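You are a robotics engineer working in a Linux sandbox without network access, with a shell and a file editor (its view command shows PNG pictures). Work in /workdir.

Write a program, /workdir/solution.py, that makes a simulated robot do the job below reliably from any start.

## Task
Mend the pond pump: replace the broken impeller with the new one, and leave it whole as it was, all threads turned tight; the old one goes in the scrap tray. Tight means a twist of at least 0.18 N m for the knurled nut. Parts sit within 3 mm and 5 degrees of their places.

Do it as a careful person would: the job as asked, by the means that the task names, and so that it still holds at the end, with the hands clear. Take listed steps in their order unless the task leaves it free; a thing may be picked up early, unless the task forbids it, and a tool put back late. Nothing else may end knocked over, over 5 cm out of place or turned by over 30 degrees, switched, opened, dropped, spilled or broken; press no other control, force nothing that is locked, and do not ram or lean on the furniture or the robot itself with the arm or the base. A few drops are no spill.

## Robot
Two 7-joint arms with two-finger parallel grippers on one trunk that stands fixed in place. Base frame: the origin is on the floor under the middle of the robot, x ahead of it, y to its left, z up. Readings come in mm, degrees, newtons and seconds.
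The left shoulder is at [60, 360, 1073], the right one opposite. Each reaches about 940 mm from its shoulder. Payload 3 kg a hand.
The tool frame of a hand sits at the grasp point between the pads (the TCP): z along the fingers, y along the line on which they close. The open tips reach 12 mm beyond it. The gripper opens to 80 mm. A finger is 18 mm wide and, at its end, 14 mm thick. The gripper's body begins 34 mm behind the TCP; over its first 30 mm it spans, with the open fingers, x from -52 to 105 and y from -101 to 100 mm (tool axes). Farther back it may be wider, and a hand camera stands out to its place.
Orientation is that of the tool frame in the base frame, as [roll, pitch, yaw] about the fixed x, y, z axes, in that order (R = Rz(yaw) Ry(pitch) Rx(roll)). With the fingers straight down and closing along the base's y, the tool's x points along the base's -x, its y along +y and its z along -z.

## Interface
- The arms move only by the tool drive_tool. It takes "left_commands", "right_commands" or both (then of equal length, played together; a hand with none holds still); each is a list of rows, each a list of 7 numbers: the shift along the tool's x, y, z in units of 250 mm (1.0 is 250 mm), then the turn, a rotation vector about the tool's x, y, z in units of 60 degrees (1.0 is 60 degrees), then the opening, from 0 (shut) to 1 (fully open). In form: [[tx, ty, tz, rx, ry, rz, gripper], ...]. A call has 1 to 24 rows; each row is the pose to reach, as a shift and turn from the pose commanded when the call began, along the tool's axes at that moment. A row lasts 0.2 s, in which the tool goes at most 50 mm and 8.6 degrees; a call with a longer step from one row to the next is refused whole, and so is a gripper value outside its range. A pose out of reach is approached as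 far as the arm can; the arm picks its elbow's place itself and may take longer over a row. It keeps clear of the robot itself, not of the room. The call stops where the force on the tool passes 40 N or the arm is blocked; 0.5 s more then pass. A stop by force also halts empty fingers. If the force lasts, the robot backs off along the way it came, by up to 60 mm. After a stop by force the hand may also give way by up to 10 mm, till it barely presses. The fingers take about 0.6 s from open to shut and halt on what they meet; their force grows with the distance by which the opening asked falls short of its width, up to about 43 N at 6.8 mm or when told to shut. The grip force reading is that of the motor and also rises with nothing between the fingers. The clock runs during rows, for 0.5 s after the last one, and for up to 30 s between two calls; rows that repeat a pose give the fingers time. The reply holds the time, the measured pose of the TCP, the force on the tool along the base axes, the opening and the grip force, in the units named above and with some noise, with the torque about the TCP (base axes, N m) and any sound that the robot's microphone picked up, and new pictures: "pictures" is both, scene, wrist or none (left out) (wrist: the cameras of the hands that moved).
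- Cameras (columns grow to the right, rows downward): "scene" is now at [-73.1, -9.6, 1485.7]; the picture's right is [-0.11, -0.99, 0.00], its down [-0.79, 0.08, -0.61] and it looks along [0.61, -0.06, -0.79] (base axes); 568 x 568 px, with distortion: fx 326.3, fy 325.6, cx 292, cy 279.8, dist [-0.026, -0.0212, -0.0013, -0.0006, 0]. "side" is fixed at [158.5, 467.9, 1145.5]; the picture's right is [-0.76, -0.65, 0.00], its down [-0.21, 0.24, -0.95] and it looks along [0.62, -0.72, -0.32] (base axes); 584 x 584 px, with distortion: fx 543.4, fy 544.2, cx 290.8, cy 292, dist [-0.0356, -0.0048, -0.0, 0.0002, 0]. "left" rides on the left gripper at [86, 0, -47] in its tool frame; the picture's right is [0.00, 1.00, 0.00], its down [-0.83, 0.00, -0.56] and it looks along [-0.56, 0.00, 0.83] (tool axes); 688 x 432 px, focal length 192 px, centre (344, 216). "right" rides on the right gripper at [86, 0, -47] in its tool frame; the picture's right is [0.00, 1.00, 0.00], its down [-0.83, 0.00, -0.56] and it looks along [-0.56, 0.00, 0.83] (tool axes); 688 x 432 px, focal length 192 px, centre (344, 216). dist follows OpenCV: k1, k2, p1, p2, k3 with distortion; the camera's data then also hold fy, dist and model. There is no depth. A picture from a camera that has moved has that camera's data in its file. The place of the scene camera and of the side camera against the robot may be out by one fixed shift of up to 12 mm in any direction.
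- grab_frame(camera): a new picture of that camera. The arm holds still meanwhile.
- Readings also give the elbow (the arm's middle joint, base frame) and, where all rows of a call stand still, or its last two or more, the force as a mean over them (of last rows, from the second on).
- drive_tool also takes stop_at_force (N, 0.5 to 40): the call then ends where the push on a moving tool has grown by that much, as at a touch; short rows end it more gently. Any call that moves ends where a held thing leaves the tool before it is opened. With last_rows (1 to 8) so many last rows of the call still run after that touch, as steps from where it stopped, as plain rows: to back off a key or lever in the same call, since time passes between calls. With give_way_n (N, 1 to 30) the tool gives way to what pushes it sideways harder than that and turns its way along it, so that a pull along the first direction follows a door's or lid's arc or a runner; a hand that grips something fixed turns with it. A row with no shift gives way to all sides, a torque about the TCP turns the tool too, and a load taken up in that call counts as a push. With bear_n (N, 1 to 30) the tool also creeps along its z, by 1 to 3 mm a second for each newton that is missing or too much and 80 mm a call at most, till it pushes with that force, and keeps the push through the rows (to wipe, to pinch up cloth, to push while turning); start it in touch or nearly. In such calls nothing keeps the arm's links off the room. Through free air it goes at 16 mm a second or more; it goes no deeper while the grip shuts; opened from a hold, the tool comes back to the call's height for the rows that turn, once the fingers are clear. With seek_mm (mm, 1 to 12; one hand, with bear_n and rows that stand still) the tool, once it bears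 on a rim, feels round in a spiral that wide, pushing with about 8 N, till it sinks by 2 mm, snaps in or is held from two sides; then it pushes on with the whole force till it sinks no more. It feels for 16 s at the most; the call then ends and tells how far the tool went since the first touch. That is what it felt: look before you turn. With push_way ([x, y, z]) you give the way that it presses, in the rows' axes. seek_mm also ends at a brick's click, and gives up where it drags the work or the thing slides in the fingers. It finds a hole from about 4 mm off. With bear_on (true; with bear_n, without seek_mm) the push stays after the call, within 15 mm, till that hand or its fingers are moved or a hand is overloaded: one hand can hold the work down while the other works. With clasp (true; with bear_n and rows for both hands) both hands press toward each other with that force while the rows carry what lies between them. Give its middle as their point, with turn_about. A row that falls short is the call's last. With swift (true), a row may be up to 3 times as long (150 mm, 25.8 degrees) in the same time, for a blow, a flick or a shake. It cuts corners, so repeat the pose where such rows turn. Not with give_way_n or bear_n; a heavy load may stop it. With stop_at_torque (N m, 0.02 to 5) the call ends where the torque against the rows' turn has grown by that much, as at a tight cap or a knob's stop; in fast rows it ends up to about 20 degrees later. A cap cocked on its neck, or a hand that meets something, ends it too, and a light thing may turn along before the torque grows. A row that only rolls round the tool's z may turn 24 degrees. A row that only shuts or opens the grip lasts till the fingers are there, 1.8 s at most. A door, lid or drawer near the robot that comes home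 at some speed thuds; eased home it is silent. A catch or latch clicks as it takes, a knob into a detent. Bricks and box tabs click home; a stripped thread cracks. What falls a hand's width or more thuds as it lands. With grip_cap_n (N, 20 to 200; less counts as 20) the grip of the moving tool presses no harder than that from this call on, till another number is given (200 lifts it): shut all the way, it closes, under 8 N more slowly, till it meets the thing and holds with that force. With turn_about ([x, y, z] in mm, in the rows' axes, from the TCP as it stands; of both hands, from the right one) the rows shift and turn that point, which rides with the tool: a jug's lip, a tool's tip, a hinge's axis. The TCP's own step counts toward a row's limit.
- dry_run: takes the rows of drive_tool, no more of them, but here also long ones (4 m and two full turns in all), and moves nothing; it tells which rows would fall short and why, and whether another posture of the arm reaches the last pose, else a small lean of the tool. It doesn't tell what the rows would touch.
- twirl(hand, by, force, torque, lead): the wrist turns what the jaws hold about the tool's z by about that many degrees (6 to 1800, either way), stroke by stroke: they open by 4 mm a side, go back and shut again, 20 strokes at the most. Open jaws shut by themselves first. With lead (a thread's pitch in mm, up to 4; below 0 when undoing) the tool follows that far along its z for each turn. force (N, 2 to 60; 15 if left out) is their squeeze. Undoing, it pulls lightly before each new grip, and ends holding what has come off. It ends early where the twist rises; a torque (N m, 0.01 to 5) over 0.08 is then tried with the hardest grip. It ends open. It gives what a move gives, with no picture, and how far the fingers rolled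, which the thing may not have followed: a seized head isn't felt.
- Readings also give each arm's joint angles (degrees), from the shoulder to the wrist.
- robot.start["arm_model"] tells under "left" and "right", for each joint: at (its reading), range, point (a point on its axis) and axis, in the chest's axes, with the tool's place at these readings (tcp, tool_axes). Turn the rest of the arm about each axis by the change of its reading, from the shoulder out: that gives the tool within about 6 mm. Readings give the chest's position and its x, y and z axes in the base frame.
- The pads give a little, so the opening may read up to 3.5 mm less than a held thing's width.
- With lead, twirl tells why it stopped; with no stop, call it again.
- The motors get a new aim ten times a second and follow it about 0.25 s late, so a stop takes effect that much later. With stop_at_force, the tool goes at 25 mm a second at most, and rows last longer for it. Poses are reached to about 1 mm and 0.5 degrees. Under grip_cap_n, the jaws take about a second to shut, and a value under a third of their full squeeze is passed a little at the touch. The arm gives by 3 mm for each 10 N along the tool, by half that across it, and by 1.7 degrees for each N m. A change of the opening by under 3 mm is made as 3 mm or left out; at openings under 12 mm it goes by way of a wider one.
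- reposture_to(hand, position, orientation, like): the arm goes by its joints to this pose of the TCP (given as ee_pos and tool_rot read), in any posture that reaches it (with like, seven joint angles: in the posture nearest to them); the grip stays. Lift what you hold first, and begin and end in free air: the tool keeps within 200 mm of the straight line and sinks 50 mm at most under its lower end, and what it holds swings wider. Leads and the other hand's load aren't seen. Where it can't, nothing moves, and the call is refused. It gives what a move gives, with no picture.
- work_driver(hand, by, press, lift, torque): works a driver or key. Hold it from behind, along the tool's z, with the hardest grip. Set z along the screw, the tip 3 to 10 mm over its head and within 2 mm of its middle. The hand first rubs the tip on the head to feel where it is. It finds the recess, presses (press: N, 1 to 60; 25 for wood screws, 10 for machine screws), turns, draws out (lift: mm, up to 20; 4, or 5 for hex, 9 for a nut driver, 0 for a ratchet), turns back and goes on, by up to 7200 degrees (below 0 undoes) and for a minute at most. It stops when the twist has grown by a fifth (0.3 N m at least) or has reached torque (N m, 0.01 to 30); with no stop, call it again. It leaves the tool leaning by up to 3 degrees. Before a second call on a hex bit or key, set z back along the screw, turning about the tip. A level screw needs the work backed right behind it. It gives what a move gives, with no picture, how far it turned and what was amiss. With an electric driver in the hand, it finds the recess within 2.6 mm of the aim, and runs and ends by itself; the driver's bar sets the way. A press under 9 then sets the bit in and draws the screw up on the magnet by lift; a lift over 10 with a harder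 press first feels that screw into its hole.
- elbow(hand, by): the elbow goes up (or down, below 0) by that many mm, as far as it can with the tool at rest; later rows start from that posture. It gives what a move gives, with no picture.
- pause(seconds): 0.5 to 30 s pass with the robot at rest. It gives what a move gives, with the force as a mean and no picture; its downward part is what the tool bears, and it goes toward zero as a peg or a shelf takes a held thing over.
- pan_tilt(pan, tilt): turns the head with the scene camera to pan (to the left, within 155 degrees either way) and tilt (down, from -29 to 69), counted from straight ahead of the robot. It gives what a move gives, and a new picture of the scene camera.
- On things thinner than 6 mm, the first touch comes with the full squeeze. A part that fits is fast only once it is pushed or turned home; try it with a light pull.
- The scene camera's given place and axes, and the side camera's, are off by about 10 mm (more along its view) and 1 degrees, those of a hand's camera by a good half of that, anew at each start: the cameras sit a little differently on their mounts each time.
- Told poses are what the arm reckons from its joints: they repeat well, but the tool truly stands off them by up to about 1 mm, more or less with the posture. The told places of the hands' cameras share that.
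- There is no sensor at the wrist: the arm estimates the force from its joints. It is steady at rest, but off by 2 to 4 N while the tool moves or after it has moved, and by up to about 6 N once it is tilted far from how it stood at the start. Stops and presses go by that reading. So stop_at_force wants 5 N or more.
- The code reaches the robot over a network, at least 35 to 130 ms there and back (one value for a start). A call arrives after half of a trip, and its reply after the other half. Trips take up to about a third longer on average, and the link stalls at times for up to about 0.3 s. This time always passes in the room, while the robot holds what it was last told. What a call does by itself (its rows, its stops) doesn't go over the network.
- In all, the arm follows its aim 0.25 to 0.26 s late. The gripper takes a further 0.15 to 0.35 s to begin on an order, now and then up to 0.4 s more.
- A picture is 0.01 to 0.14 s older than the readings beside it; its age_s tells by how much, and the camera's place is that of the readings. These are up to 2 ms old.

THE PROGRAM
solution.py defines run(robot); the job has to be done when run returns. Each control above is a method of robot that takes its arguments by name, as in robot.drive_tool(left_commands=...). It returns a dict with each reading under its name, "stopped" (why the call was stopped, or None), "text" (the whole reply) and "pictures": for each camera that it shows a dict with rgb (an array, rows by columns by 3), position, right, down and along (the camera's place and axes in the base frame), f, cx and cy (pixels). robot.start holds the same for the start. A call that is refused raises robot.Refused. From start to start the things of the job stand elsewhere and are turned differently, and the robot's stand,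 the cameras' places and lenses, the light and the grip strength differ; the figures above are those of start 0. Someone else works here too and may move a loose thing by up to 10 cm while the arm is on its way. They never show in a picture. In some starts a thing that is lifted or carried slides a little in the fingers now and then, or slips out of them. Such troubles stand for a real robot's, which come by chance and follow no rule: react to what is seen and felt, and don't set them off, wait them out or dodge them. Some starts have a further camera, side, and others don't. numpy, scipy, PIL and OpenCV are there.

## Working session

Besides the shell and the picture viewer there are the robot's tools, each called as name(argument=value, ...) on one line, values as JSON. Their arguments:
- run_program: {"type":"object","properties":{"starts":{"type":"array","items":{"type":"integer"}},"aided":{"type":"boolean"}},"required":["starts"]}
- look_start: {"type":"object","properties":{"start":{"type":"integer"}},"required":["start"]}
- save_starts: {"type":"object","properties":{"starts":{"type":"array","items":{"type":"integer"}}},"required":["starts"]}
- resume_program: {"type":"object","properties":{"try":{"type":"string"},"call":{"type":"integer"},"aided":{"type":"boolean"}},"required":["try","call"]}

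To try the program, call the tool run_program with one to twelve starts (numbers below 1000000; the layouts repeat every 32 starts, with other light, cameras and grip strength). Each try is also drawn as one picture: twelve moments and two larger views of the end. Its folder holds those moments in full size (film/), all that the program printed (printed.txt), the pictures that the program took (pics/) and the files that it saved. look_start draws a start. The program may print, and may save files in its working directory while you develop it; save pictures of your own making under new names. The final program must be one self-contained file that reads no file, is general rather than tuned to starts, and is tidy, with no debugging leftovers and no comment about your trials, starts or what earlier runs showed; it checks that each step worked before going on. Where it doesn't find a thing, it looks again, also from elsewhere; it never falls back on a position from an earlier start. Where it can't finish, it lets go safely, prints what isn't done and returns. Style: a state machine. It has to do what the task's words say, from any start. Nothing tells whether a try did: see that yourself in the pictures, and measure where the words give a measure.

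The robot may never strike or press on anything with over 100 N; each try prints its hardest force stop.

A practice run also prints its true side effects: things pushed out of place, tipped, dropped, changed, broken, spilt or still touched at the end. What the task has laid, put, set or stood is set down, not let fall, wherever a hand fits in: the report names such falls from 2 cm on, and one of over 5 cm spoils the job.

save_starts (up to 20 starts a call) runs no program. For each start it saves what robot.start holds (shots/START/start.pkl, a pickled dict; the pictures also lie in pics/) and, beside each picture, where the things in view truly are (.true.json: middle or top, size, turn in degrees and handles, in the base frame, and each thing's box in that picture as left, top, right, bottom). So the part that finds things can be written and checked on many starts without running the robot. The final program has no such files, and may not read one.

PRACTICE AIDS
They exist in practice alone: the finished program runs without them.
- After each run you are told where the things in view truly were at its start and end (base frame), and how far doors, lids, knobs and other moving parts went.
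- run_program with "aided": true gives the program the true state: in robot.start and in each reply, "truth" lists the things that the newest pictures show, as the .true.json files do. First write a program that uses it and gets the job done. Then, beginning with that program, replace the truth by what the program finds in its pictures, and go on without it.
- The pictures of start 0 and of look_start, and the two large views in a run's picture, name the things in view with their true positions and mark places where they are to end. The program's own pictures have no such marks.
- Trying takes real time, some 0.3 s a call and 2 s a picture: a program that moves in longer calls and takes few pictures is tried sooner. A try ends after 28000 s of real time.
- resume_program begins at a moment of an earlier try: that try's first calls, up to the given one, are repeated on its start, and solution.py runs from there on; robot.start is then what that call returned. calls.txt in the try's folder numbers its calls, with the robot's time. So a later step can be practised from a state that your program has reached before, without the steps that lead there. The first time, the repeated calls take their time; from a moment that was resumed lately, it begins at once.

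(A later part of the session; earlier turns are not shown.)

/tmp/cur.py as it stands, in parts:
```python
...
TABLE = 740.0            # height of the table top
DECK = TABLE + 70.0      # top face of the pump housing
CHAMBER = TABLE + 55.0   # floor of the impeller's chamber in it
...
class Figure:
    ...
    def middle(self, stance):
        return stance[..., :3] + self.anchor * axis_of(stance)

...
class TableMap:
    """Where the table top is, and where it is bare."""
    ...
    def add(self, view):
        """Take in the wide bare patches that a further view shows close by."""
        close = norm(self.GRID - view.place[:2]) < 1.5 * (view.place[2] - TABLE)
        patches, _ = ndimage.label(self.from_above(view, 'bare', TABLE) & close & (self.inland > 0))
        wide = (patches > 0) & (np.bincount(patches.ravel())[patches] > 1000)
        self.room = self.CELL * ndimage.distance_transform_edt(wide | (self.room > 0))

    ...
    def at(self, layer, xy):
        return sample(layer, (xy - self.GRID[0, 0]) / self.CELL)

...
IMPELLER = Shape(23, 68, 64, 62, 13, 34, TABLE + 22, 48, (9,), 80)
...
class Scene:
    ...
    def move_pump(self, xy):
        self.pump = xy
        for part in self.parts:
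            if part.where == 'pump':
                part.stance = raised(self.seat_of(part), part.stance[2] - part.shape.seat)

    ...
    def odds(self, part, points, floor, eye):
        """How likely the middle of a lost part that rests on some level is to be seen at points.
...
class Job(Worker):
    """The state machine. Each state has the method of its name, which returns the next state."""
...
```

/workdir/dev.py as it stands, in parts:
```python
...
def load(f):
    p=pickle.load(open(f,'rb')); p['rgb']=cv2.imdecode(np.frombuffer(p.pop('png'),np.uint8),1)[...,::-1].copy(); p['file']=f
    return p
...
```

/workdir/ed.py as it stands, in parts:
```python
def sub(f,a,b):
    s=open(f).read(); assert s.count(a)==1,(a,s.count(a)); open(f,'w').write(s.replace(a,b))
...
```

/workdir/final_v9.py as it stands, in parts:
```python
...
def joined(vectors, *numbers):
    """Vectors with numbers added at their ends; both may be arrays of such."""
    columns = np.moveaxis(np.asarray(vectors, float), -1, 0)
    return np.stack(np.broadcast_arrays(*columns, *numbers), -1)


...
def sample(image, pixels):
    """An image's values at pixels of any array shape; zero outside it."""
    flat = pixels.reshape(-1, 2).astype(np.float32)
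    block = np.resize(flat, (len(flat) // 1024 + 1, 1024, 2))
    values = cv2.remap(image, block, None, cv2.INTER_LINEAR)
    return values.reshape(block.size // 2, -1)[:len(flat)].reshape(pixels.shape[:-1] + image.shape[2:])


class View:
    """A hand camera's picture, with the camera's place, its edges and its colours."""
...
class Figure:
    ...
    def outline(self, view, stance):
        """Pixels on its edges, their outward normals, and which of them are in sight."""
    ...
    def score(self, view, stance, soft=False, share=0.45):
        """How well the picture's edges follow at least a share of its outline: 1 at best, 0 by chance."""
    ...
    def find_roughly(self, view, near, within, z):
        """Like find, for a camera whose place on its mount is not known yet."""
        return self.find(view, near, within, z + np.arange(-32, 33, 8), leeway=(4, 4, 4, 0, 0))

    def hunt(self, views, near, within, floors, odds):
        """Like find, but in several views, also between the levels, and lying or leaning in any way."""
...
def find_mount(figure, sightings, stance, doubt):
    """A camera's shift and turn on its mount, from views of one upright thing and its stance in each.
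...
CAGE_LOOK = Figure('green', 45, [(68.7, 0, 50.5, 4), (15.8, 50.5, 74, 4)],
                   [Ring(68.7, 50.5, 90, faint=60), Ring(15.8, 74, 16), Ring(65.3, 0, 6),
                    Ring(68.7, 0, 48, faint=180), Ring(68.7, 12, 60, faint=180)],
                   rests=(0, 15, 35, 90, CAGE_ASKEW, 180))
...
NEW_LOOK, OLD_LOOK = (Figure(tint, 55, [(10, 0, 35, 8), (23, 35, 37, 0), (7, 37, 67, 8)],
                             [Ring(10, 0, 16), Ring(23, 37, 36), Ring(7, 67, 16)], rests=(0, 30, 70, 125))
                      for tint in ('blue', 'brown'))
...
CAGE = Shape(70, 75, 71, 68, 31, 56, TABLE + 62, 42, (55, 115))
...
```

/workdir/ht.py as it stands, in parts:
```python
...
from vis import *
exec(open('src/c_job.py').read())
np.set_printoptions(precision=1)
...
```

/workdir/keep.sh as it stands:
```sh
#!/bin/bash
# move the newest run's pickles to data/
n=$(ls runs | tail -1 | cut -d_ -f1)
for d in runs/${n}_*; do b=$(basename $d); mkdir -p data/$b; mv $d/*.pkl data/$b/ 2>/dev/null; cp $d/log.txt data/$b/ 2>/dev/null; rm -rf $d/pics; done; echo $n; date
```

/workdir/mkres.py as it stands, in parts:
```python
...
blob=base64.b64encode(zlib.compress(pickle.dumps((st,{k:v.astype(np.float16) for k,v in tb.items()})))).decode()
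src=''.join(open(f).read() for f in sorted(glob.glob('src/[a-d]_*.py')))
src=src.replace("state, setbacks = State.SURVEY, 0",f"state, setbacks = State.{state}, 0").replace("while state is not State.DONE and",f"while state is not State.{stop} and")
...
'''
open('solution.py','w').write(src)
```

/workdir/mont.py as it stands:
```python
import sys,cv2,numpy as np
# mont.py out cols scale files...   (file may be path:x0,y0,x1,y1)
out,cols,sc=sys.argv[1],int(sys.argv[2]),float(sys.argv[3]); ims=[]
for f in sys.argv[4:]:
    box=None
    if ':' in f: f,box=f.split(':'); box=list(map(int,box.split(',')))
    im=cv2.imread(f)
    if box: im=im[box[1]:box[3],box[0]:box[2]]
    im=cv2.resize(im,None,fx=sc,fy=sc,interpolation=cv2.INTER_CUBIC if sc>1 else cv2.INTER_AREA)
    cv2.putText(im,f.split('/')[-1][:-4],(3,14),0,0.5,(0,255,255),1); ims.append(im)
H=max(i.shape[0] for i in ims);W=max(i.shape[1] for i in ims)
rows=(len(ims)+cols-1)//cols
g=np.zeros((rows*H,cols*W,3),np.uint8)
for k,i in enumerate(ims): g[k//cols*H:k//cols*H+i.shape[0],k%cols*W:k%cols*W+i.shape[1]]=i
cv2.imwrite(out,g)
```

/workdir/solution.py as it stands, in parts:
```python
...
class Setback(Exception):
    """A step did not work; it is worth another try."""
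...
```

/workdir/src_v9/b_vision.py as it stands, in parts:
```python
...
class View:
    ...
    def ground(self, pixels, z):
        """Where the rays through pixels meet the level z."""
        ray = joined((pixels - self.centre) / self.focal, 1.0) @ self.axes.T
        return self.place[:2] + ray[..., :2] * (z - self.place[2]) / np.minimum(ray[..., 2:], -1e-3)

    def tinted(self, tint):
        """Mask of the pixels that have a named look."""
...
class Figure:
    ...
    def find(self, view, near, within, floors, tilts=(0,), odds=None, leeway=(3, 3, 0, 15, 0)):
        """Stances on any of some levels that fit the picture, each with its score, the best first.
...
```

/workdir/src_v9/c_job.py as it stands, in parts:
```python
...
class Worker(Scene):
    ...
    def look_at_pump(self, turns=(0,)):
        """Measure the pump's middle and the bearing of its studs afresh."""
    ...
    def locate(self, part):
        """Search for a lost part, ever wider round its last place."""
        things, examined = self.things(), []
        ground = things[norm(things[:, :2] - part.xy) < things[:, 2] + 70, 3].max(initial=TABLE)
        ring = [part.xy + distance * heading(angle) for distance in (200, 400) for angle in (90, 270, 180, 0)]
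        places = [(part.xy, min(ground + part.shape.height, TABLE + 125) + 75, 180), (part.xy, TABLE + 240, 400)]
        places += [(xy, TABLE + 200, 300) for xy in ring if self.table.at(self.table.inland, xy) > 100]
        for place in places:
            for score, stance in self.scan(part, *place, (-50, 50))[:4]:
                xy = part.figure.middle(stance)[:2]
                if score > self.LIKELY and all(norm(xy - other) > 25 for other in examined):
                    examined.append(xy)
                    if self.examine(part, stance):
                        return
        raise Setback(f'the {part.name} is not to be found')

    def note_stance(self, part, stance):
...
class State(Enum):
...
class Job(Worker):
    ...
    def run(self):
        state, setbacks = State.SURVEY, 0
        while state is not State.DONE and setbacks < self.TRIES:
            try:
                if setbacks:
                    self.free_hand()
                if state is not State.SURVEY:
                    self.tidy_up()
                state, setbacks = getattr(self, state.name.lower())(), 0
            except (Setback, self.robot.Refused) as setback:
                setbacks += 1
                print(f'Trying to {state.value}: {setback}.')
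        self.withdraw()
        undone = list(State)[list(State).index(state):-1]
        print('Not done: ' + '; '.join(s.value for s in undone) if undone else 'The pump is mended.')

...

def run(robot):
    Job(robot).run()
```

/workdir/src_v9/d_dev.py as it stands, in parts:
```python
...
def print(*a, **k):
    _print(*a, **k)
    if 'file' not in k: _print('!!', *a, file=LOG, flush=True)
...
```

View /tmp/m.png

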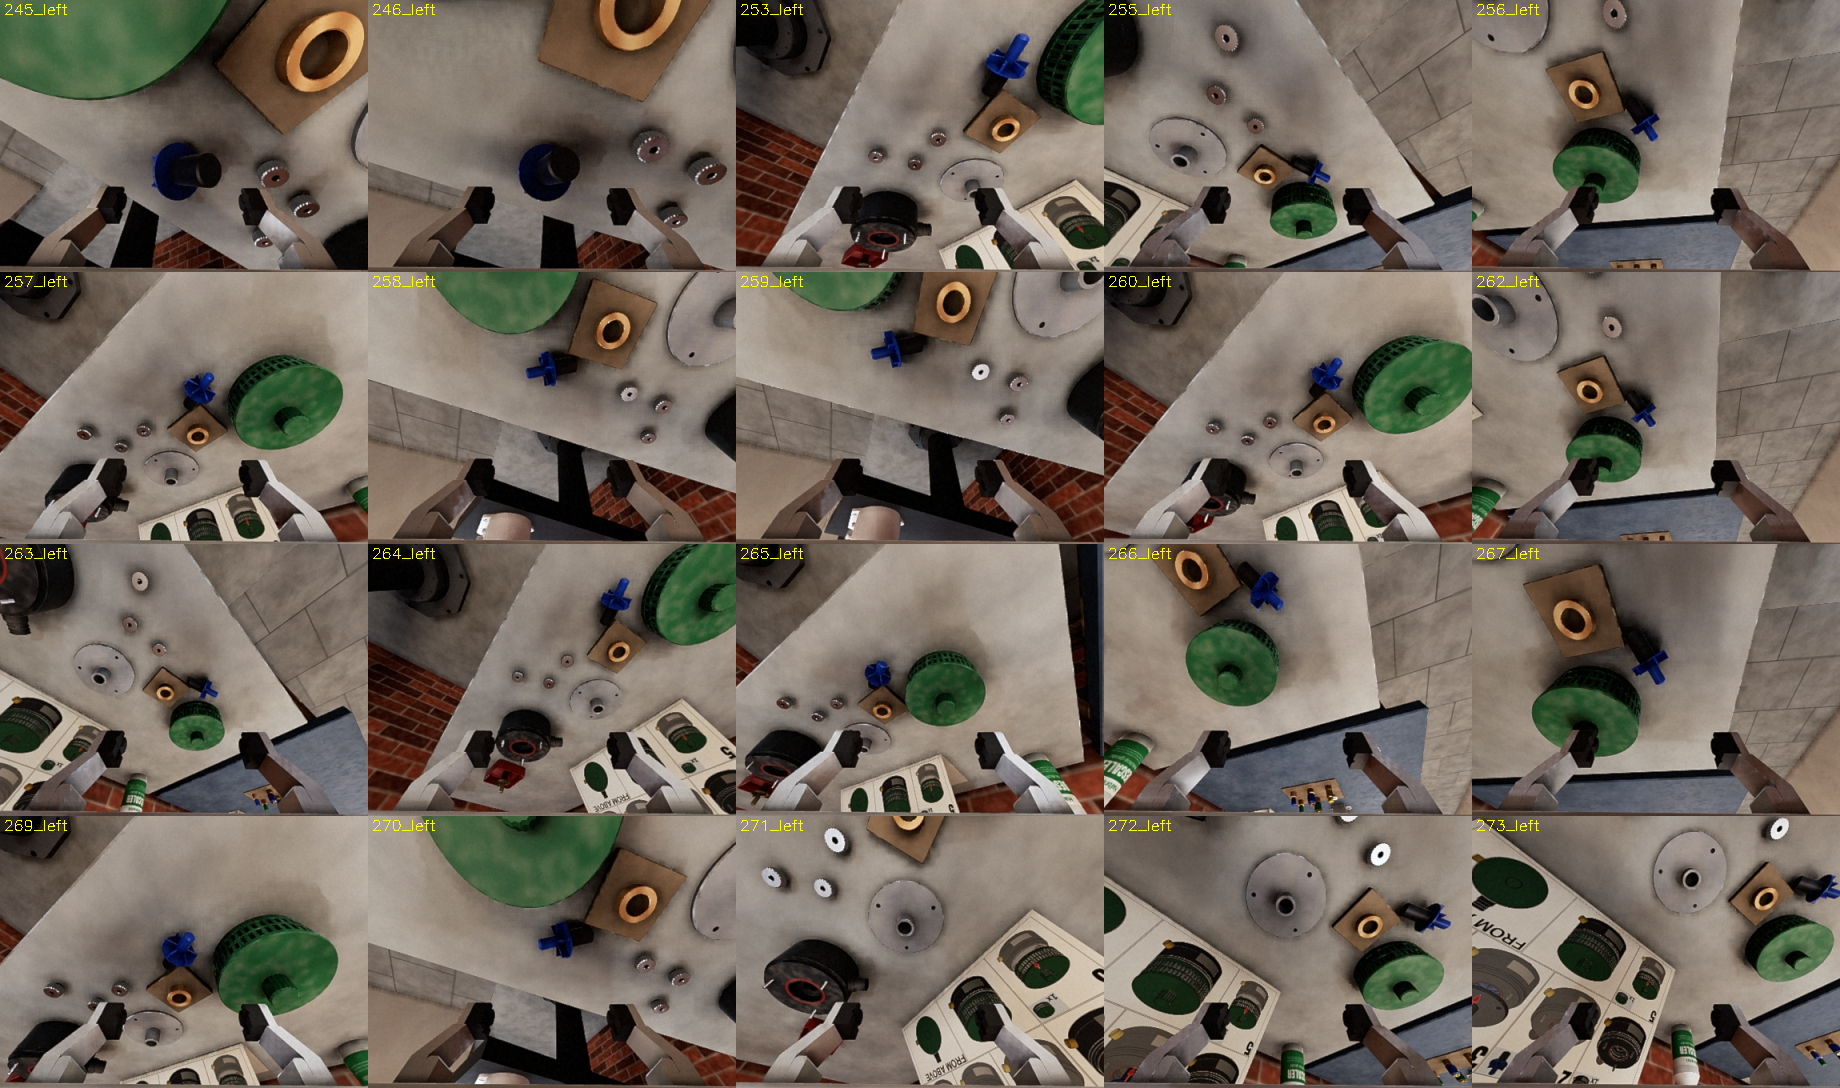

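```bash
cd /workdir && sed -n 140,290p src/b_vision.py
```

```text
        seen = (pixels > 2).all(-1) & (pixels < (2 * view.centre[0] - 2, view.last_row)).all(-1)
        seen &= (self.flank == 0) | (eye_out > self.radius + 1.3 * abs(eye_up) * self.rib)
        seen &= (self.darker == 0) | (abs(eye_up - self.height) > 0.5 * eye_out)
        seen &= (self.faint == 0) | (axis[..., 2] < 0.5)
        x, y = self.radius * cos, self.radius * sin
        nearest = (self.radius ** 2 - x * eye_out) / ((eye_out - x) ** 2 + y ** 2 + 1e-9)
        for radius, bottom, top, _ in self.drums:
            ends = [np.clip((z - self.height) / (eye_up - self.height + 1e-6), 0, 1)
                    for z in (bottom + 0.01, top - 0.01)]
            share = np.clip(nearest, np.minimum(*ends), np.maximum(*ends))
            passes = np.hypot(x + share * (eye_out - x), y - share * y)
            seen &= (ends[0] == ends[1]) | (passes > radius - 1e-4)
        return pixels, normals, seen

    def score(self, view, stance, soft=False, share=0.45):
        """How well the picture's edges follow at least a share of its outline: 1 at best, 0 by chance."""
        pixels, normals, seen = self.outline(view, stance)
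        edges = sample(view.soft_edges if soft else view.edges, pixels)
        x, y = np.moveaxis(normals, -1, 0)
        either = edges[..., 0] * (x * x - y * y) + edges[..., 1] * 2 * x * y
        signed = edges[..., 2] * x + edges[..., 3] * y
        votes = np.where(self.darker, self.darker * signed, either).clip(-1, 1)
        return (votes * seen).sum(-1) / np.maximum(seen.sum(-1), share * np.sum(self.rib + self.faint == 0))

    def match(self, view, stance, span):
        """The picture's edge points near its outline, with their normals scaled by trust."""
        pixels, normals, seen = self.outline(view, stance)
        steps = np.arange(-span, span + 0.1, 0.25)
        trail = pixels[:, None] + normals[:, None] * steps[:, None]
        slope = (sample(view.right, trail) * normals[:, None, :1]
                 + sample(view.down, trail) * normals[:, None, 1:])
        slope = np.where(self.darker[:, None], self.darker[:, None] * slope.mean(2), norm(slope) / 3 ** 0.5)
        slope = ndimage.gaussian_filter1d(slope, 2, axis=1, mode='nearest')
        peaks = slope[:, 1:-1] * (slope[:, 1:-1] > np.maximum(slope[:, :-2], slope[:, 2:]))
        best = (peaks * np.exp(-(steps[1:-1] / span) ** 2)).argmax(1)
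        rows = np.arange(len(pixels))
        trust = (seen & ~self.rib) * np.clip(peaks[rows, best] / (2 * view.grain), 0, 1)
        return trail[rows, best + 1], normals * trust[:, None]

    def misfits(self, views, stance, matches):
        return np.concatenate([((self.outline(view, stance)[0] - found) * normals).sum(-1)
                               for view, (found, normals) in zip(views, matches)])

    def refine(self, views, stance, leeway):
        """Fit a stance to the edges in views; `leeway` tells how far each of its numbers may be off."""
        leeway, change = np.array(leeway, float), np.zeros(5)
        for spread, soft in ((0.6, True), (0.35, True), (0.2, False), (0.12, False)):
            trials = change + spread * SCATTER * (leeway > 0)
            scores = sum(self.score(view, stance + trials * leeway, soft) for view in views)
            change = trials[np.argsort(scores)[-3:]].mean(0)
        for span in (2.0, 1.75):
            matches = [self.match(view, stance + change * leeway, span) for view in views]
            change = solve(lambda c: self.misfits(views, stance + c * leeway, matches), change)
        return stance + change * leeway

    def find(self, view, near, within, floors, tilts=(0,), odds=None, leeway=(3, 3, 0, 15, 0)):
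        """Stances on any of some levels that fit the picture, each with its score, the best first.

        `odds` tells, for places of its middle, its level and an eye, how likely it is to be seen there.
        """
        pixels = 2.0 * np.argwhere(view.tinted(self.tint)[:int(view.last_row):2, ::2])[:, ::-1]
        stances, scores, found = [], [], []
        for floor, tilt in product(floors, tilts):
            z = floor + self.rest_height(tilt) + self.anchor * cos_sin(tilt)[0]
            middles = joined(view.ground(pixels, z), z)
            middles = middles[norm(middles[:, :2] - near) < within]
            weights = odds(middles, floor, view.place) if odds else np.ones(len(middles))
            batches = np.array_split(np.flatnonzero(weights), len(middles) // 1000 + 1)
            for turn, batch in product(range(0, 360, 20 if tilt % 180 else 360), batches):
                stances.append(self.about(middles[batch], turn, tilt))
                scores.append(self.score(view, stances[-1], soft=True) * weights[batch] ** 2)
        stances, scores = np.concatenate(stances), np.concatenate(scores)
        while len(found) < 6 and scores.max(initial=0) > 0.15:
            stance = stances[scores.argmax()]
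            alike = norm(stances[:, :3] - stance[:3]) + 15 * norm(axis_of(stances) - axis_of(stance)) < 9
            scores[alike | (scores < 0.5 * scores.max())] = 0
            scores[norm(self.middle(stances) - self.middle(stance)) < 20] *= 0.92   # give other places their turn
            stance = self.refine([view], stance, leeway)
            found.append((float(self.score(view, stance)), stance))
        return best_first(found)

    def confirm(self, view, stance, within):
        """Like find, at and near a known stance. One view cannot tell a leaning thing's stance anew."""
        leaning = stance[4] != 0
        there = self.refine([view], stance, (3, 3, 0, 10 * leaning, 0))
        nearby = [] if leaning else self.find(view, stance[:2], within, [stance[2]])
        return best_first([(self.score(view, there, share=0.15 if leaning else 0.45), there), *nearby])

    def find_roughly(self, view, near, within, z):
        """Like find, for a camera whose place on its mount is not known yet."""
        return self.find(view, near, within, z + np.arange(-32, 33, 8), leeway=(4, 4, 4, 0, 0))

    def hunt(self, views, near, within, floors, odds):
        """Like find, but in several views, also between the levels, and lying or leaning in any way."""
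        def fit_best(trials, weight):
            stance = trials[sum(self.score(view, trials, soft=True) for view in views).argmax()]
            stance = self.refine(views, stance, (2, 2, 2, 8, 8 if stance[4] % 180 else 0))
            scores = sorted(self.score(view, stance) for view in views)
            coloured = any(sample(masks[view], view.pixel(self.middle(stance))) for view in views)
            inside, floor = self.middle(stance) - 6 * UP, stance[2] - self.rest_height(stance[4])
            weight *= odds(inside, floor, inside) * (1 if coloured and floor > TABLE - 3 else 0.7)
            return weight * np.mean(scores + scores[1:]), stance   # the worst view counts half

        masks = {view: view.tinted(self.colour).astype(np.float32) for view in views}
        found, middles = [], []
        for view in views:
            upright, anyhow = (self.find(view, near, within, floors, tilts, odds) for tilts in ((0,), self.rests))
            for _, stance in upright[:2] + anyhow:
                ray = self.middle(stance) - view.place
                rises = np.arange(TABLE, DECK + 45, 1.5) + self.rest_height(stance[4]) - stance[2]
                found.append(fit_best(stance + rises[:, None] * joined(ray / ray[2], 0, 0), 1))
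        for _, stance in best_first(found):
            if all(norm(self.middle(stance) - other) > 5 for other in middles):
                middles.append(self.middle(stance))
        for middle in middles[:3]:
            turns, tilts = (TUMBLE[:, 3:] * (360, self.rests[-1])).T
            found.append(fit_best(self.about(middle + 9 * (TUMBLE[:, :3] - 0.5), turns, tilts), 0.95))
        for _, stance in best_first(found)[:1] if 180 in self.rests else ():   # end for end, it looks much the same
            other_end = drawn_back(stance, sum(max(self.drums)[1:3]))[:3]
            found.append(fit_best(joined([other_end], stance[3] + 180, 180 - stance[4]), 0.95))
        return best_first(found)


def best_first(found):
    return sorted((entry for entry in found if entry[0] > 0), key=lambda entry: -entry[0])


def solve(misfits, guess, rounds=2):
    """Robust least squares for numbers scaled so that their likely size is 1."""
    unit = np.eye(len(guess))
    for _ in range(rounds):
        base = misfits(guess)
        slopes = np.stack([misfits(guess + 0.01 * step) - base for step in unit], 1) / 0.01
        change = 0 * guess
        for _ in range(8):
            rest = base + slopes @ change
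            scale = max(0.7, 1.5 * abs(rest).sum() / (np.count_nonzero(rest) + 1))
            weighted = slopes.T / (1 + (rest / scale) ** 2)
            change = -np.linalg.solve(weighted @ slopes + 0.5 * unit, weighted @ base + 0.5 * guess)
        guess = guess + change
    return guess


def find_turn(views, middle, features):
    """The bearing of three features (figure, height) on the stud circle, and their mean score."""
    turns = np.arange(0, 360, 0.2)
    scores = np.mean([figure.score(view, joined(middle + STUD_CIRCLE * heading(turns + 120 * k), z, 0, 0))
                      for view in views for k, (figure, z) in enumerate(features)], 0)
    scores = ndimage.gaussian_filter1d(scores, 2.5, mode='wrap')
    return turns[scores.argmax()], scores.max()
```

```bash
cd /workdir && mkdir -p data/040_4021 && cp runs/040_start4021/pics/* data/040_4021/ && cat > /tmp/q.py <<'E'
import json,sys,cv2,numpy as np,glob,pickle
sys.path.insert(0,'/workdir')
import final_v9 as S
np.set_printoptions(precision=2,suppress=True)
P='/workdir/data/040_4021/'
def view(n,m=None):
    d=json.load(open(P+'%03d_left.json'%n)); d['rgb']=cv2.imread(P+'%03d_left.png'%n)[...,::-1]
    v=S.View(d,m); v.im=d['rgb'][...,::-1].copy(); return v
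pump=np.array([710.,212])
sg=[]
for n in (10,12,13,15,16):
    v=view(n); f=S.CAGE_LOOK.find_roughly(v,pump,65,S.CAGE.seat); sg.append((v,f[0][1]))
m,st=S.find_mount(S.CAGE_LOOK,sg,S.joined(pump,S.CAGE.seat,0,0),20); print(m,st)
one=lambda p,f,e:np.ones(p.shape[:-1])
ims=[]
for ns in ((22,24,25),(256,257,258),(259,260,262),(267,269,270)):
    vs=[view(n,m) for n in ns]
    f=S.NEW_LOOK.hunt(vs,np.array([584,548.]),120,{S.TABLE},one)
    print(ns,[(round(s,2),t) for s,t in f[:3]],[round(S.NEW_LOOK.score(v,f[0][1]),2) for v in vs],[round(v.grain,4) for v in vs])
    for v in vs:
        px,nr,seen=S.NEW_LOOK.outline(v,f[0][1]); c=px.mean(0).astype(int); x0,y0=c-45
        im=cv2.resize(v.im[y0:y0+90,x0:x0+90],None,fx=5,fy=5,interpolation=cv2.INTER_CUBIC)
        e=S.sample(v.edges,px); x,y=nr.T; vote=e[:,0]*(x*x-y*y)+e[:,1]*2*x*y
        for p,s,w in zip(px,seen,vote):
            if s: cv2.circle(im,tuple(((p-(x0,y0)+.5)*5).astype(int)),2,(0,255,0) if w>.5 else (0,255,255) if w>.2 else (0,0,255),-1)
        ims.append(im)
cv2.imwrite('/tmp/m.png',np.hstack([np.vstack(ims[k:k+3]) for k in range(0,12,3)]))
E
python3 /tmp/q.py
```

```text
[-0.32  1.12 -9.61 -0.03  0.17 -0.76] [709.95 211.96 802.     0.     0.  ]
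(22, 24, 25) [(np.float64(0.8), array([579.5 , 492.17, 786.22, 193.3 , 129.11])), (np.float64(0.8), array([579.51, 492.18, 786.22, 193.3 , 129.08])), (np.float64(0.8), array([579.44, 492.23, 786.32, 193.42, 129.24]))] [np.float64(0.69), np.float64(0.81), np.float64(0.83)] [np.float32(0.0095), np.float32(0.0092), np.float32(0.0092)]
(256, 257, 258) [(np.float64(0.56), array([605.32, 523.22, 748.94, 130.66,  69.34])), (np.float64(0.56), array([604.35, 522.97, 749.31, 129.73,  68.82])), (np.float64(0.56), array([605.57, 523.59, 748.47, 131.07,  69.05]))] [np.float64(0.54), np.float64(0.61), np.float64(0.51)] [np.float32(0.0108), np.float32(0.0095), np.float32(0.0105)]
(259, 260, 262) [(np.float64(0.58), array([605.18, 524.37, 747.85, 131.57,  67.74])), (np.float64(0.57), array([605.34, 524.35, 747.92, 131.64,  67.99])), (np.float64(0.54), array([604.18, 523.4 , 748.79, 130.27,  67.87]))] [np.float64(0.44), np.float64(0.65), np.float64(0.58)] [np.float32(0.0109), np.float32(0.0098), np.float32(0.0111)]
(267, 269, 270) [(np.float64(0.62), array([605.99, 523.2 , 748.71, 130.88,  69.82])), (np.float64(0.62), array([605.85, 522.82, 748.99, 130.47,  70.21])), (np.float64(0.55), array([605.22, 524.76, 747.12, 131.57,  66.76]))] [np.float64(0.6), np.float64(0.71), np.float64(0.47)] [np.float32(0.0108), np.float32(0.0089), np.float32(0.01)]
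```

View /tmp/m.png

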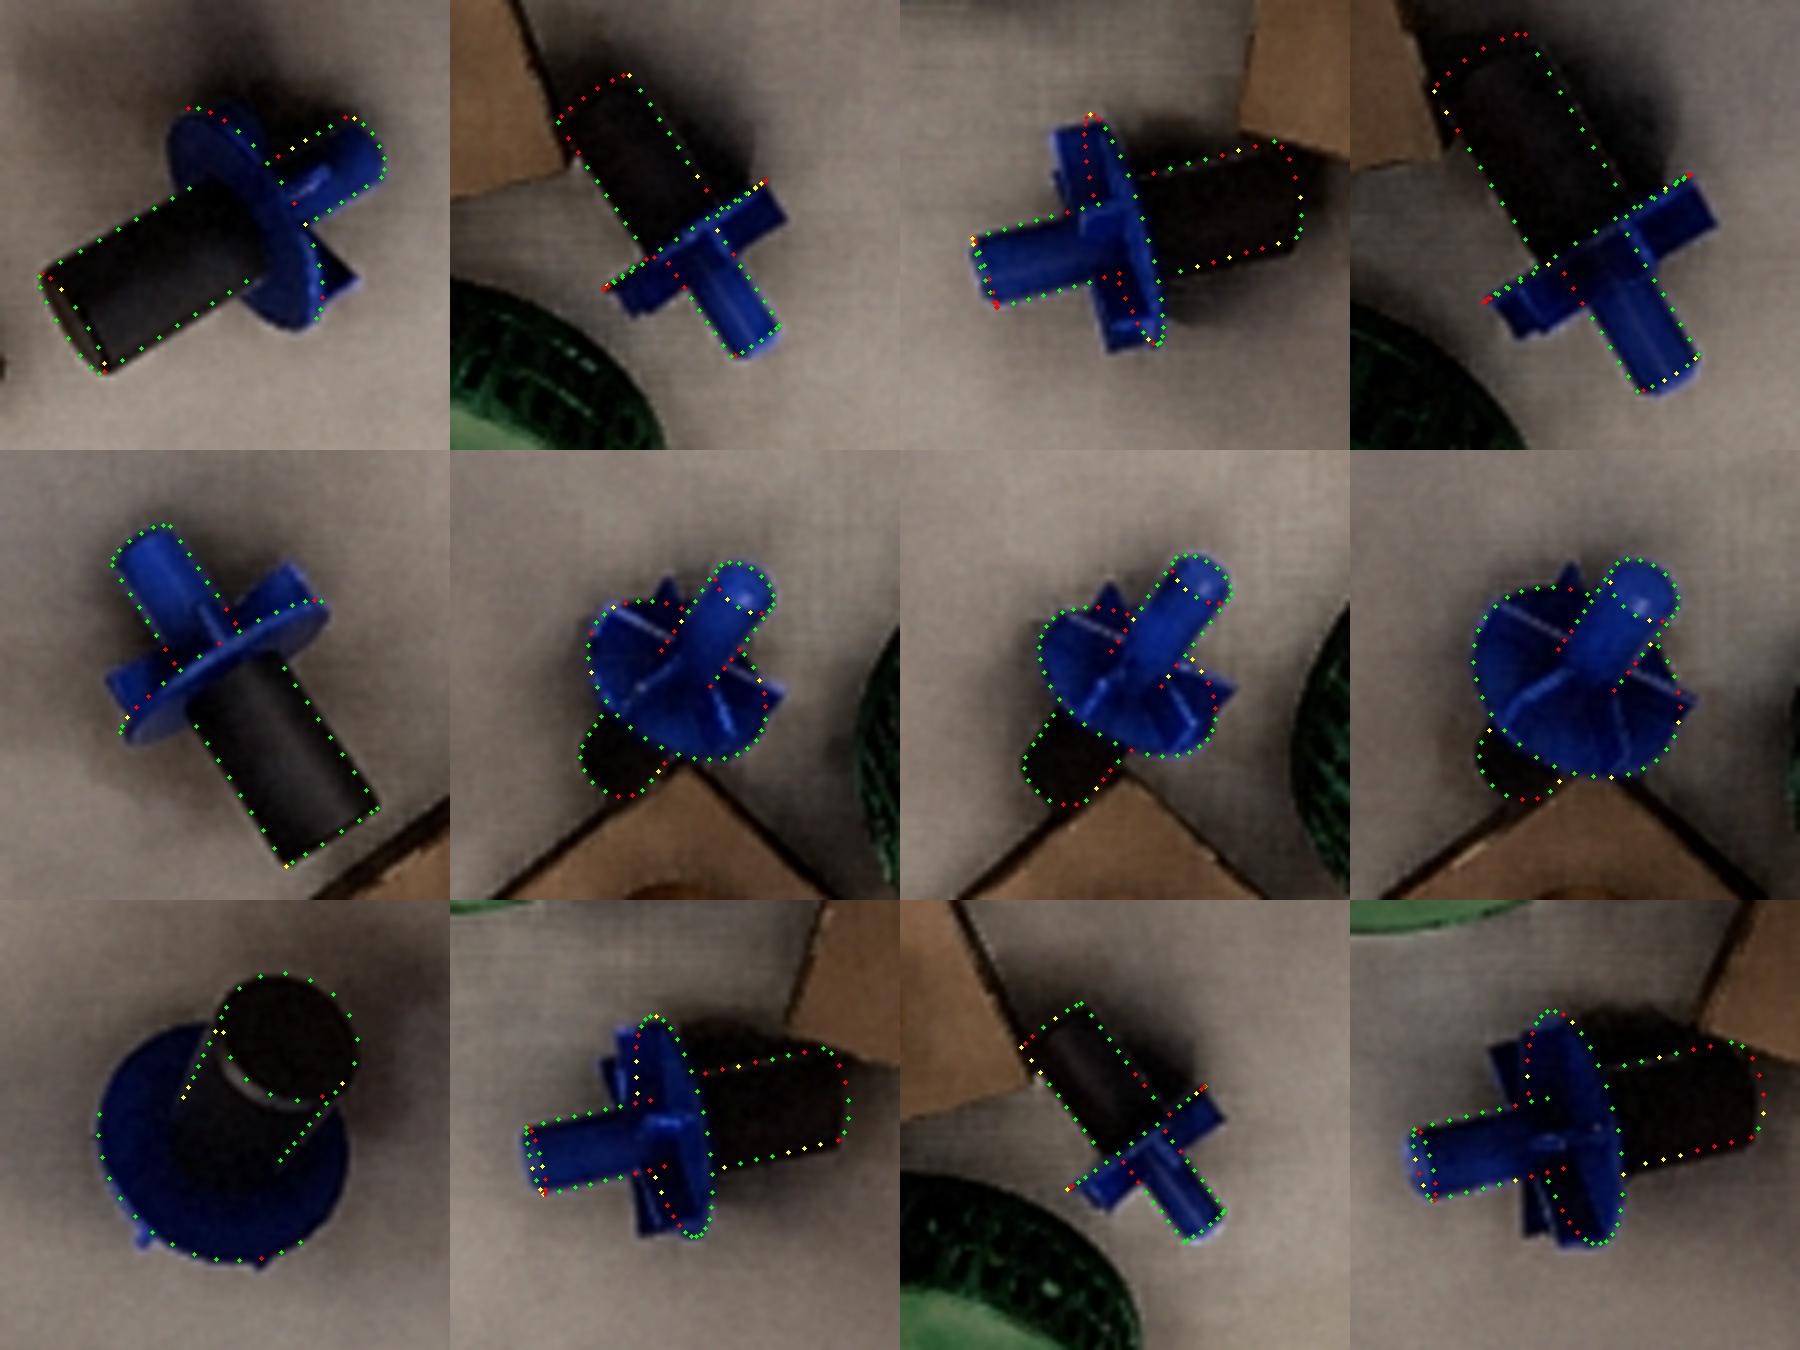

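```bash
cd /workdir && cat > /tmp/q4.py <<'E'
import json,sys,cv2,numpy as np,glob,pickle,types
open('/tmp/cur.py','w').write(''.join(open(f).read() for f in sorted(glob.glob('/workdir/src/[a-c]_*.py'))))
sys.path.insert(0,'/tmp'); from cur import *
np.set_printoptions(precision=2,suppress=True,legacy='1.25')
P='/workdir/data/040_4021/'
def view(n,m=None):
    d=json.load(open(P+'%03d_left.json'%n)); d['rgb']=cv2.imread(P+'%03d_left.png'%n)[...,::-1]
    v=View(d,m); v.im=d['rgb'][...,::-1].copy(); v.tcp=v.told_place+v.told_axes.apply([0,86*0.83-47*0.56,86*0.56+47*0.83]); return v
m=np.array([-0.32,1.12,-9.61,-0.03,0.17,-0.76]); pump=np.array([710.,212])
j=Job(types.SimpleNamespace(start=pickle.load(open('/workdir/shots/21/start.pkl','rb'))))
j.table=T=TableMap(view(2,m),pump)
for f in sorted(glob.glob(P+'*_left.png')):
    n=int(f.split('/')[-1][:3])
    if 16<n<=258: T.add(view(n,m))
j.fitter=j.arms[0]; j.home=j.bench=pump; j.move_pump(pump); j.tray=np.array([832,-29.])
for p,s in zip(j.parts,[(655,646,740,0,0),(754,412,740,0,0),(634,364,740,0,0),(618,428,740,0,0),(577,325,740,0,0),(832,-29,744,0,0),(570,500,740,0,0)]): p.where,p.stance='table',np.array(s,float)
j.new.where='lost'
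if __name__=='__main__':
  mid=NEW_LOOK.middle(np.array([605.5,523,749,130.7,69.8])); print(mid,T.at(T.inland,mid[:2]),T.at(T.room,mid[:2]),j.odds(j.new,mid,740,mid))
  for ns in ((253,255),(256,257,258),(259,260,262),(263,264),(267,269,270)):
    vs=[view(n,m) for n in ns]
    f=NEW_LOOK.hunt(vs,vs[0].tcp[:2],60 if len(ns)==3 else 180,{TABLE,DECK,IMPELLER.seat,CHAMBER},partial(j.odds,j.new))
    print(ns,vs[0].tcp,[(round(s,2),t) for s,t in f[:3]])
E
python3 /tmp/q4.py
```

```text
[571.84 562.13 767.99] 125.558821708903 44.12515771087829 1.15
(253, 255) [565.91 435.4  900.94] [(0.74, array([605.18, 523.79, 749.48, 131.96,  68.88])), (0.7, array([605.17, 524.63, 748.59, 132.55,  67.8 ])), (0.66, array([605.87, 525.53, 748.62, 134.15,  67.67]))]
(256, 257, 258) [565.16 534.61 909.12] [(0.65, array([603.93, 522.83, 748.99, 129.32,  68.46])), (0.65, array([605.21, 523.36, 748.76, 130.7 ,  69.  ])), (0.65, array([604.34, 523.01, 749.31, 129.79,  68.73]))]
(259, 260, 262) [560.45 497.6  922.  ] [(0.63, array([604.98, 524.54, 747.51, 131.56,  67.24])), (0.57, array([604.14, 523.38, 750.93, 130.7 ,  69.4 ])), (0.37, array([595.59, 513.2 , 762.58, 117.49,  82.25]))]
(263, 264) [565.06 435.89 980.83] [(0.68, array([606.08, 523.39, 749.08, 131.8 ,  70.03])), (0.65, array([605.08, 525.47, 746.62, 132.8 ,  65.86])), (0.41, array([576.37, 564.05, 756.3 , 242.04,  31.2 ]))]
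(267, 269, 270) [571.67 560.96 873.45] [(0.71, array([605.86, 522.81, 749.01, 130.48,  70.23])), (0.7, array([606.19, 523.29, 748.77, 131.08,  69.96])), (0.63, array([605.22, 524.76, 747.12, 131.55,  66.75]))]
```

```bash
cd /workdir && cat > /tmp/q5.py <<'E'
import sys; sys.path.insert(0,'/tmp'); from q4 import *
for n in (40,41,43,96,97,146,148,196,207,245,246,253,255,263):
    v=view(n,m); print(n,v.tcp,[(round(s,2),t) for s,t in CAGE_LOOK.find(v,np.array([620,600.]),250,[TABLE])[:1]])
E
python3 /tmp/q5.py; P=data/040_4021; python3 mont.py /tmp/m.png 3 0.9 $P/040_left.png $P/041_left.png $P/096_left.png $P/146_left.png $P/196_left.png $P/221_right.png $P/245_left.png $P/246_left.png $P/253_left.png
```

```text
40 [710.06 211.84 884.87] []
41 [708.87 212.52 885.28] []
43 [743.83 174.93 879.74] []
96 [709.59 211.82 885.55] []
97 [723.05 260.65 879.8 ] []
146 [710.   211.49 885.8 ] []
148 [658.33 200.3  879.23] []
196 [709.08 211.98 878.99] []
207 [709.15 212.26 871.56] []
245 [553.06 481.95 797.95] [(0.19, array([579.01, 571.66, 740.  ,   0.  ,   0.  ]))]
246 [552.25 481.73 798.3 ] []
253 [565.91 435.4  900.94] [(0.9, array([653.67, 645.86, 740.  ,   0.  ,   0.  ]))]
255 [565.49 436.11 901.52] []
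263 [565.06 435.89 980.83] [(0.29, array([630.94, 617.02, 740.  ,   0.  ,   0.  ]))]
```

View /tmp/m.png

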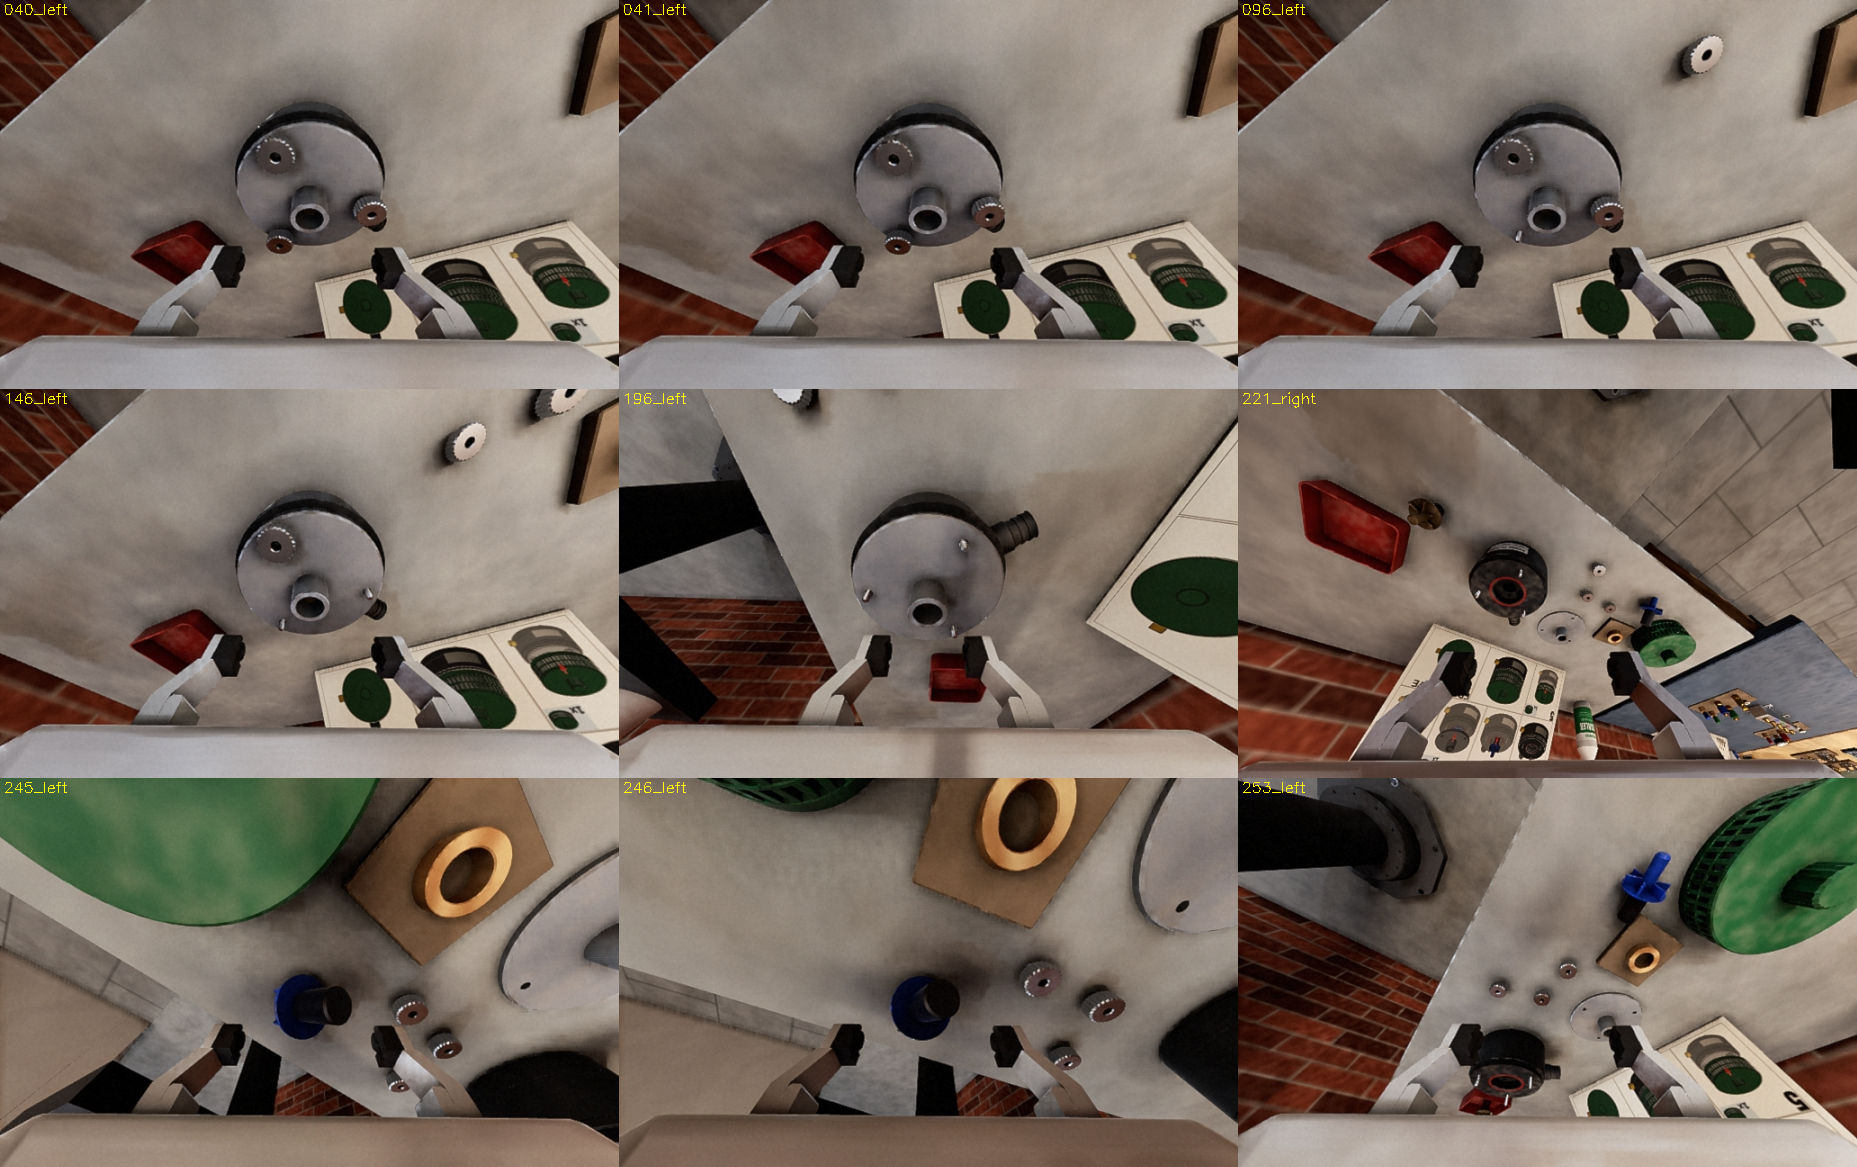

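```bash
cd /workdir && cat > /tmp/q5.py <<'E'
import sys; sys.path.insert(0,'/tmp'); from q4 import *
G=joined(np.stack(np.meshgrid(np.arange(540,720,1.),np.arange(540,720,1.)),-1).reshape(-1,2),740,0,0)
for n in (245,253):
    v=view(n,m); s=np.concatenate([CAGE_LOOK.score(v,g,soft=True,share=0.15) for g in np.array_split(G,20)]); print(n,'camera',v.place,'cage',G[s.argmax()],s.max().round(2))
v=view(245,m); px=np.array([[0,0]]); mask=v.tinted('green')[:300]; c=max(cv2.findContours(mask.astype(np.uint8),0,1)[0],key=len)[:,0]; c=c[(c[:,1]>5)&(c[:,0]>5)]
g=v.ground(c.astype(float),790.5); A=np.c_[2*g,np.ones(len(g))]; x=np.linalg.lstsq(A,(g**2).sum(1),rcond=None)[0]; print('circle through the green outline in 245',x[:2],np.sqrt(x[2]+x[:2]@x[:2]))
j.cage.stance=joined(x[:2],740,0,0)
mid=NEW_LOOK.middle(np.array([605.5,523,749,130.7,69.8])); print('odds with the stale cage',j.odds(j.new,mid,740,mid))
E
python3 /tmp/q5.py
```

```text
245 camera [598.45 555.88 859.36] cage [588. 620. 740.   0.   0.] 0.61
253 camera [497.52 495.24 956.07] cage [654. 646. 740.   0.   0.] 0.88
circle through the green outline in 245 [587.64 620.67] 68.50354472211185
odds with the stale cage 0.0
```

```bash
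cd /workdir && python3 - <<'E'
from ed import sub
C='src/c_job.py'
sub(C,"""        raise Setback(f'the {part.name} is not to be found')
""","""        for other in (self.cage, self.cover):   # it may lie where something else is wrongly thought to be
            if other.where == 'table':
                other.where = 'lost'
        self.look_at_pump()
        raise Setback(f'the {part.name} is not to be found')
""")
E
sed -n 200,222p runs/040_start4021/calls.txt | tr '\n' ';'; cat > /tmp/mk.py <<'E'
import sys; sys.path.insert(0,'/tmp'); import q4
import pickle,base64,zlib,glob,numpy as np
blob=base64.b64encode(zlib.compress(pickle.dumps({k:v.astype(np.float16) for k,v in vars(q4.T).items()}))).decode()
src=''.join(open(f).read() for f in sorted(glob.glob('src/[a-d]_*.py')))
src=src.replace("state, setbacks = State.SURVEY, 0","state, setbacks = State.NEW_IN, 0").replace("while state is not State.DONE and","while state is not State.NUTS_ON and")
src+=f'''
def run(robot):
    import base64,zlib
    tb=pickle.loads(zlib.decompress(base64.b64decode("{blob}")))
    j=D.job=Job(robot)
    j.table=TableMap.__new__(TableMap); vars(j.table).update({{k:v.astype(float) for k,v in tb.items()}})
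    j.arm=j.fitter=j.arms[0]; j.home=j.bench=np.array([710.,212]); j.stud_turn=j.home_turn=-46.; j.move_pump(j.home); j.tray=np.array([832,-29.]); j.arm.mount=np.array([-0.32,1.12,-9.61,-0.03,0.17,-0.76])
    for p,s in zip(j.parts,[(588,620,740,0,0),(754,412,740,-46,0),(634,364,740,0,0),(618,428,740,0,0),(577,325,740,0,0),(832,-29,744,0,0),(565,435,740,0,0)]): p.where,p.stance='table',np.array(s,float)
    j.old.where='tray'; j.new.where='lost'
    try: j.run()
    except Exception: print(traceback.format_exc())
'''
open('solution.py','w').write(src)
E
python3 /tmp/mk.py
```

```text
200 453.4 s drive_tool;201 455.1 s drive_tool;202 460.3 s drive_tool;203 462.4 s reposture_to;204 464.8 s reposture_to;205 468.9 s drive_tool;206 470.3 s drive_tool;207 471.2 s drive_tool;208 473.9 s drive_tool;209 475.4 s drive_tool;210 477.3 s drive_tool;211 479.5 s drive_tool;212 480.9 s drive_tool;213 482.3 s drive_tool;214 483.4 s drive_tool;215 486.0 s drive_tool;216 488.3 s drive_tool;217 495.7 s drive_tool;218 498.2 s drive_tool;219 500.5 s drive_tool;220 510.2 s drive_tool;221 512.5 s drive_tool;222 515.0 s drive_tool;
```

resume_program(try="040_start4021", call=216)

```text
start 4021: the program ran to its end; ended at 822 s after 88 calls; force stops 0; side effects: none; picture: runs/041_start4021/film.png
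truly, at the start (base frame, mm): pump housing middle [725.0, 217.0, 783.0], turned -46.0 degrees; new impeller middle [553.0, 486.0, 765.0], turned -120.0 degrees; pump cover middle [710.0, 212.0, 826.0], turned -46.0 degrees; knurled nut middle [745.0, 175.0, 824.0], turned -46.0 degrees; knurled nut middle [660.0, 200.0, 824.0], turned -46.0 degrees; strainer cage middle [710.0, 212.0, 840.0], turned -46.0 degrees; scrap tray top [829.0, -29.0, 744.0], turned -78.0 degrees; parts board middle [661.0, 515.0, 753.0], turned -71.0 degrees
truly, at the end (base frame, mm): pump housing middle [724.0, 218.0, 783.0], turned -46.0 degrees; new impeller middle [709.0, 212.0, 796.0], turned 36.0 degrees; pump cover middle [709.0, 213.0, 826.0], turned -46.0 degrees; knurled nut middle [634.0, 364.0, 748.0], turned -117.0 degrees; knurled nut middle [618.0, 428.0, 748.0], turned -157.0 degrees; knurled nut middle [577.0, 325.0, 748.0], turned -73.0 degrees; strainer cage middle [655.0, 646.0, 777.0], turned -46.0 degrees; broken impeller middle [832.0, -29.0, 778.0], turned -44.0 degrees; scrap tray top [829.0, -29.0, 744.0], turned -78.0 degrees
Trying to seat the new impeller: the new impeller is not to be found.
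Not done: turn the nuts tight; slide the pump back to its place; press the cage on
```

```bash
cd /workdir && ./keep.sh; for s in 4016 4020; do mkdir -p data/040_$s; cp runs/040_start$s/pics/* data/040_$s/; done; rm -rf runs/040_*/pics; cat src/[a-d]_*.py > solution.py
```

```text
041
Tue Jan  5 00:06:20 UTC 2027
```

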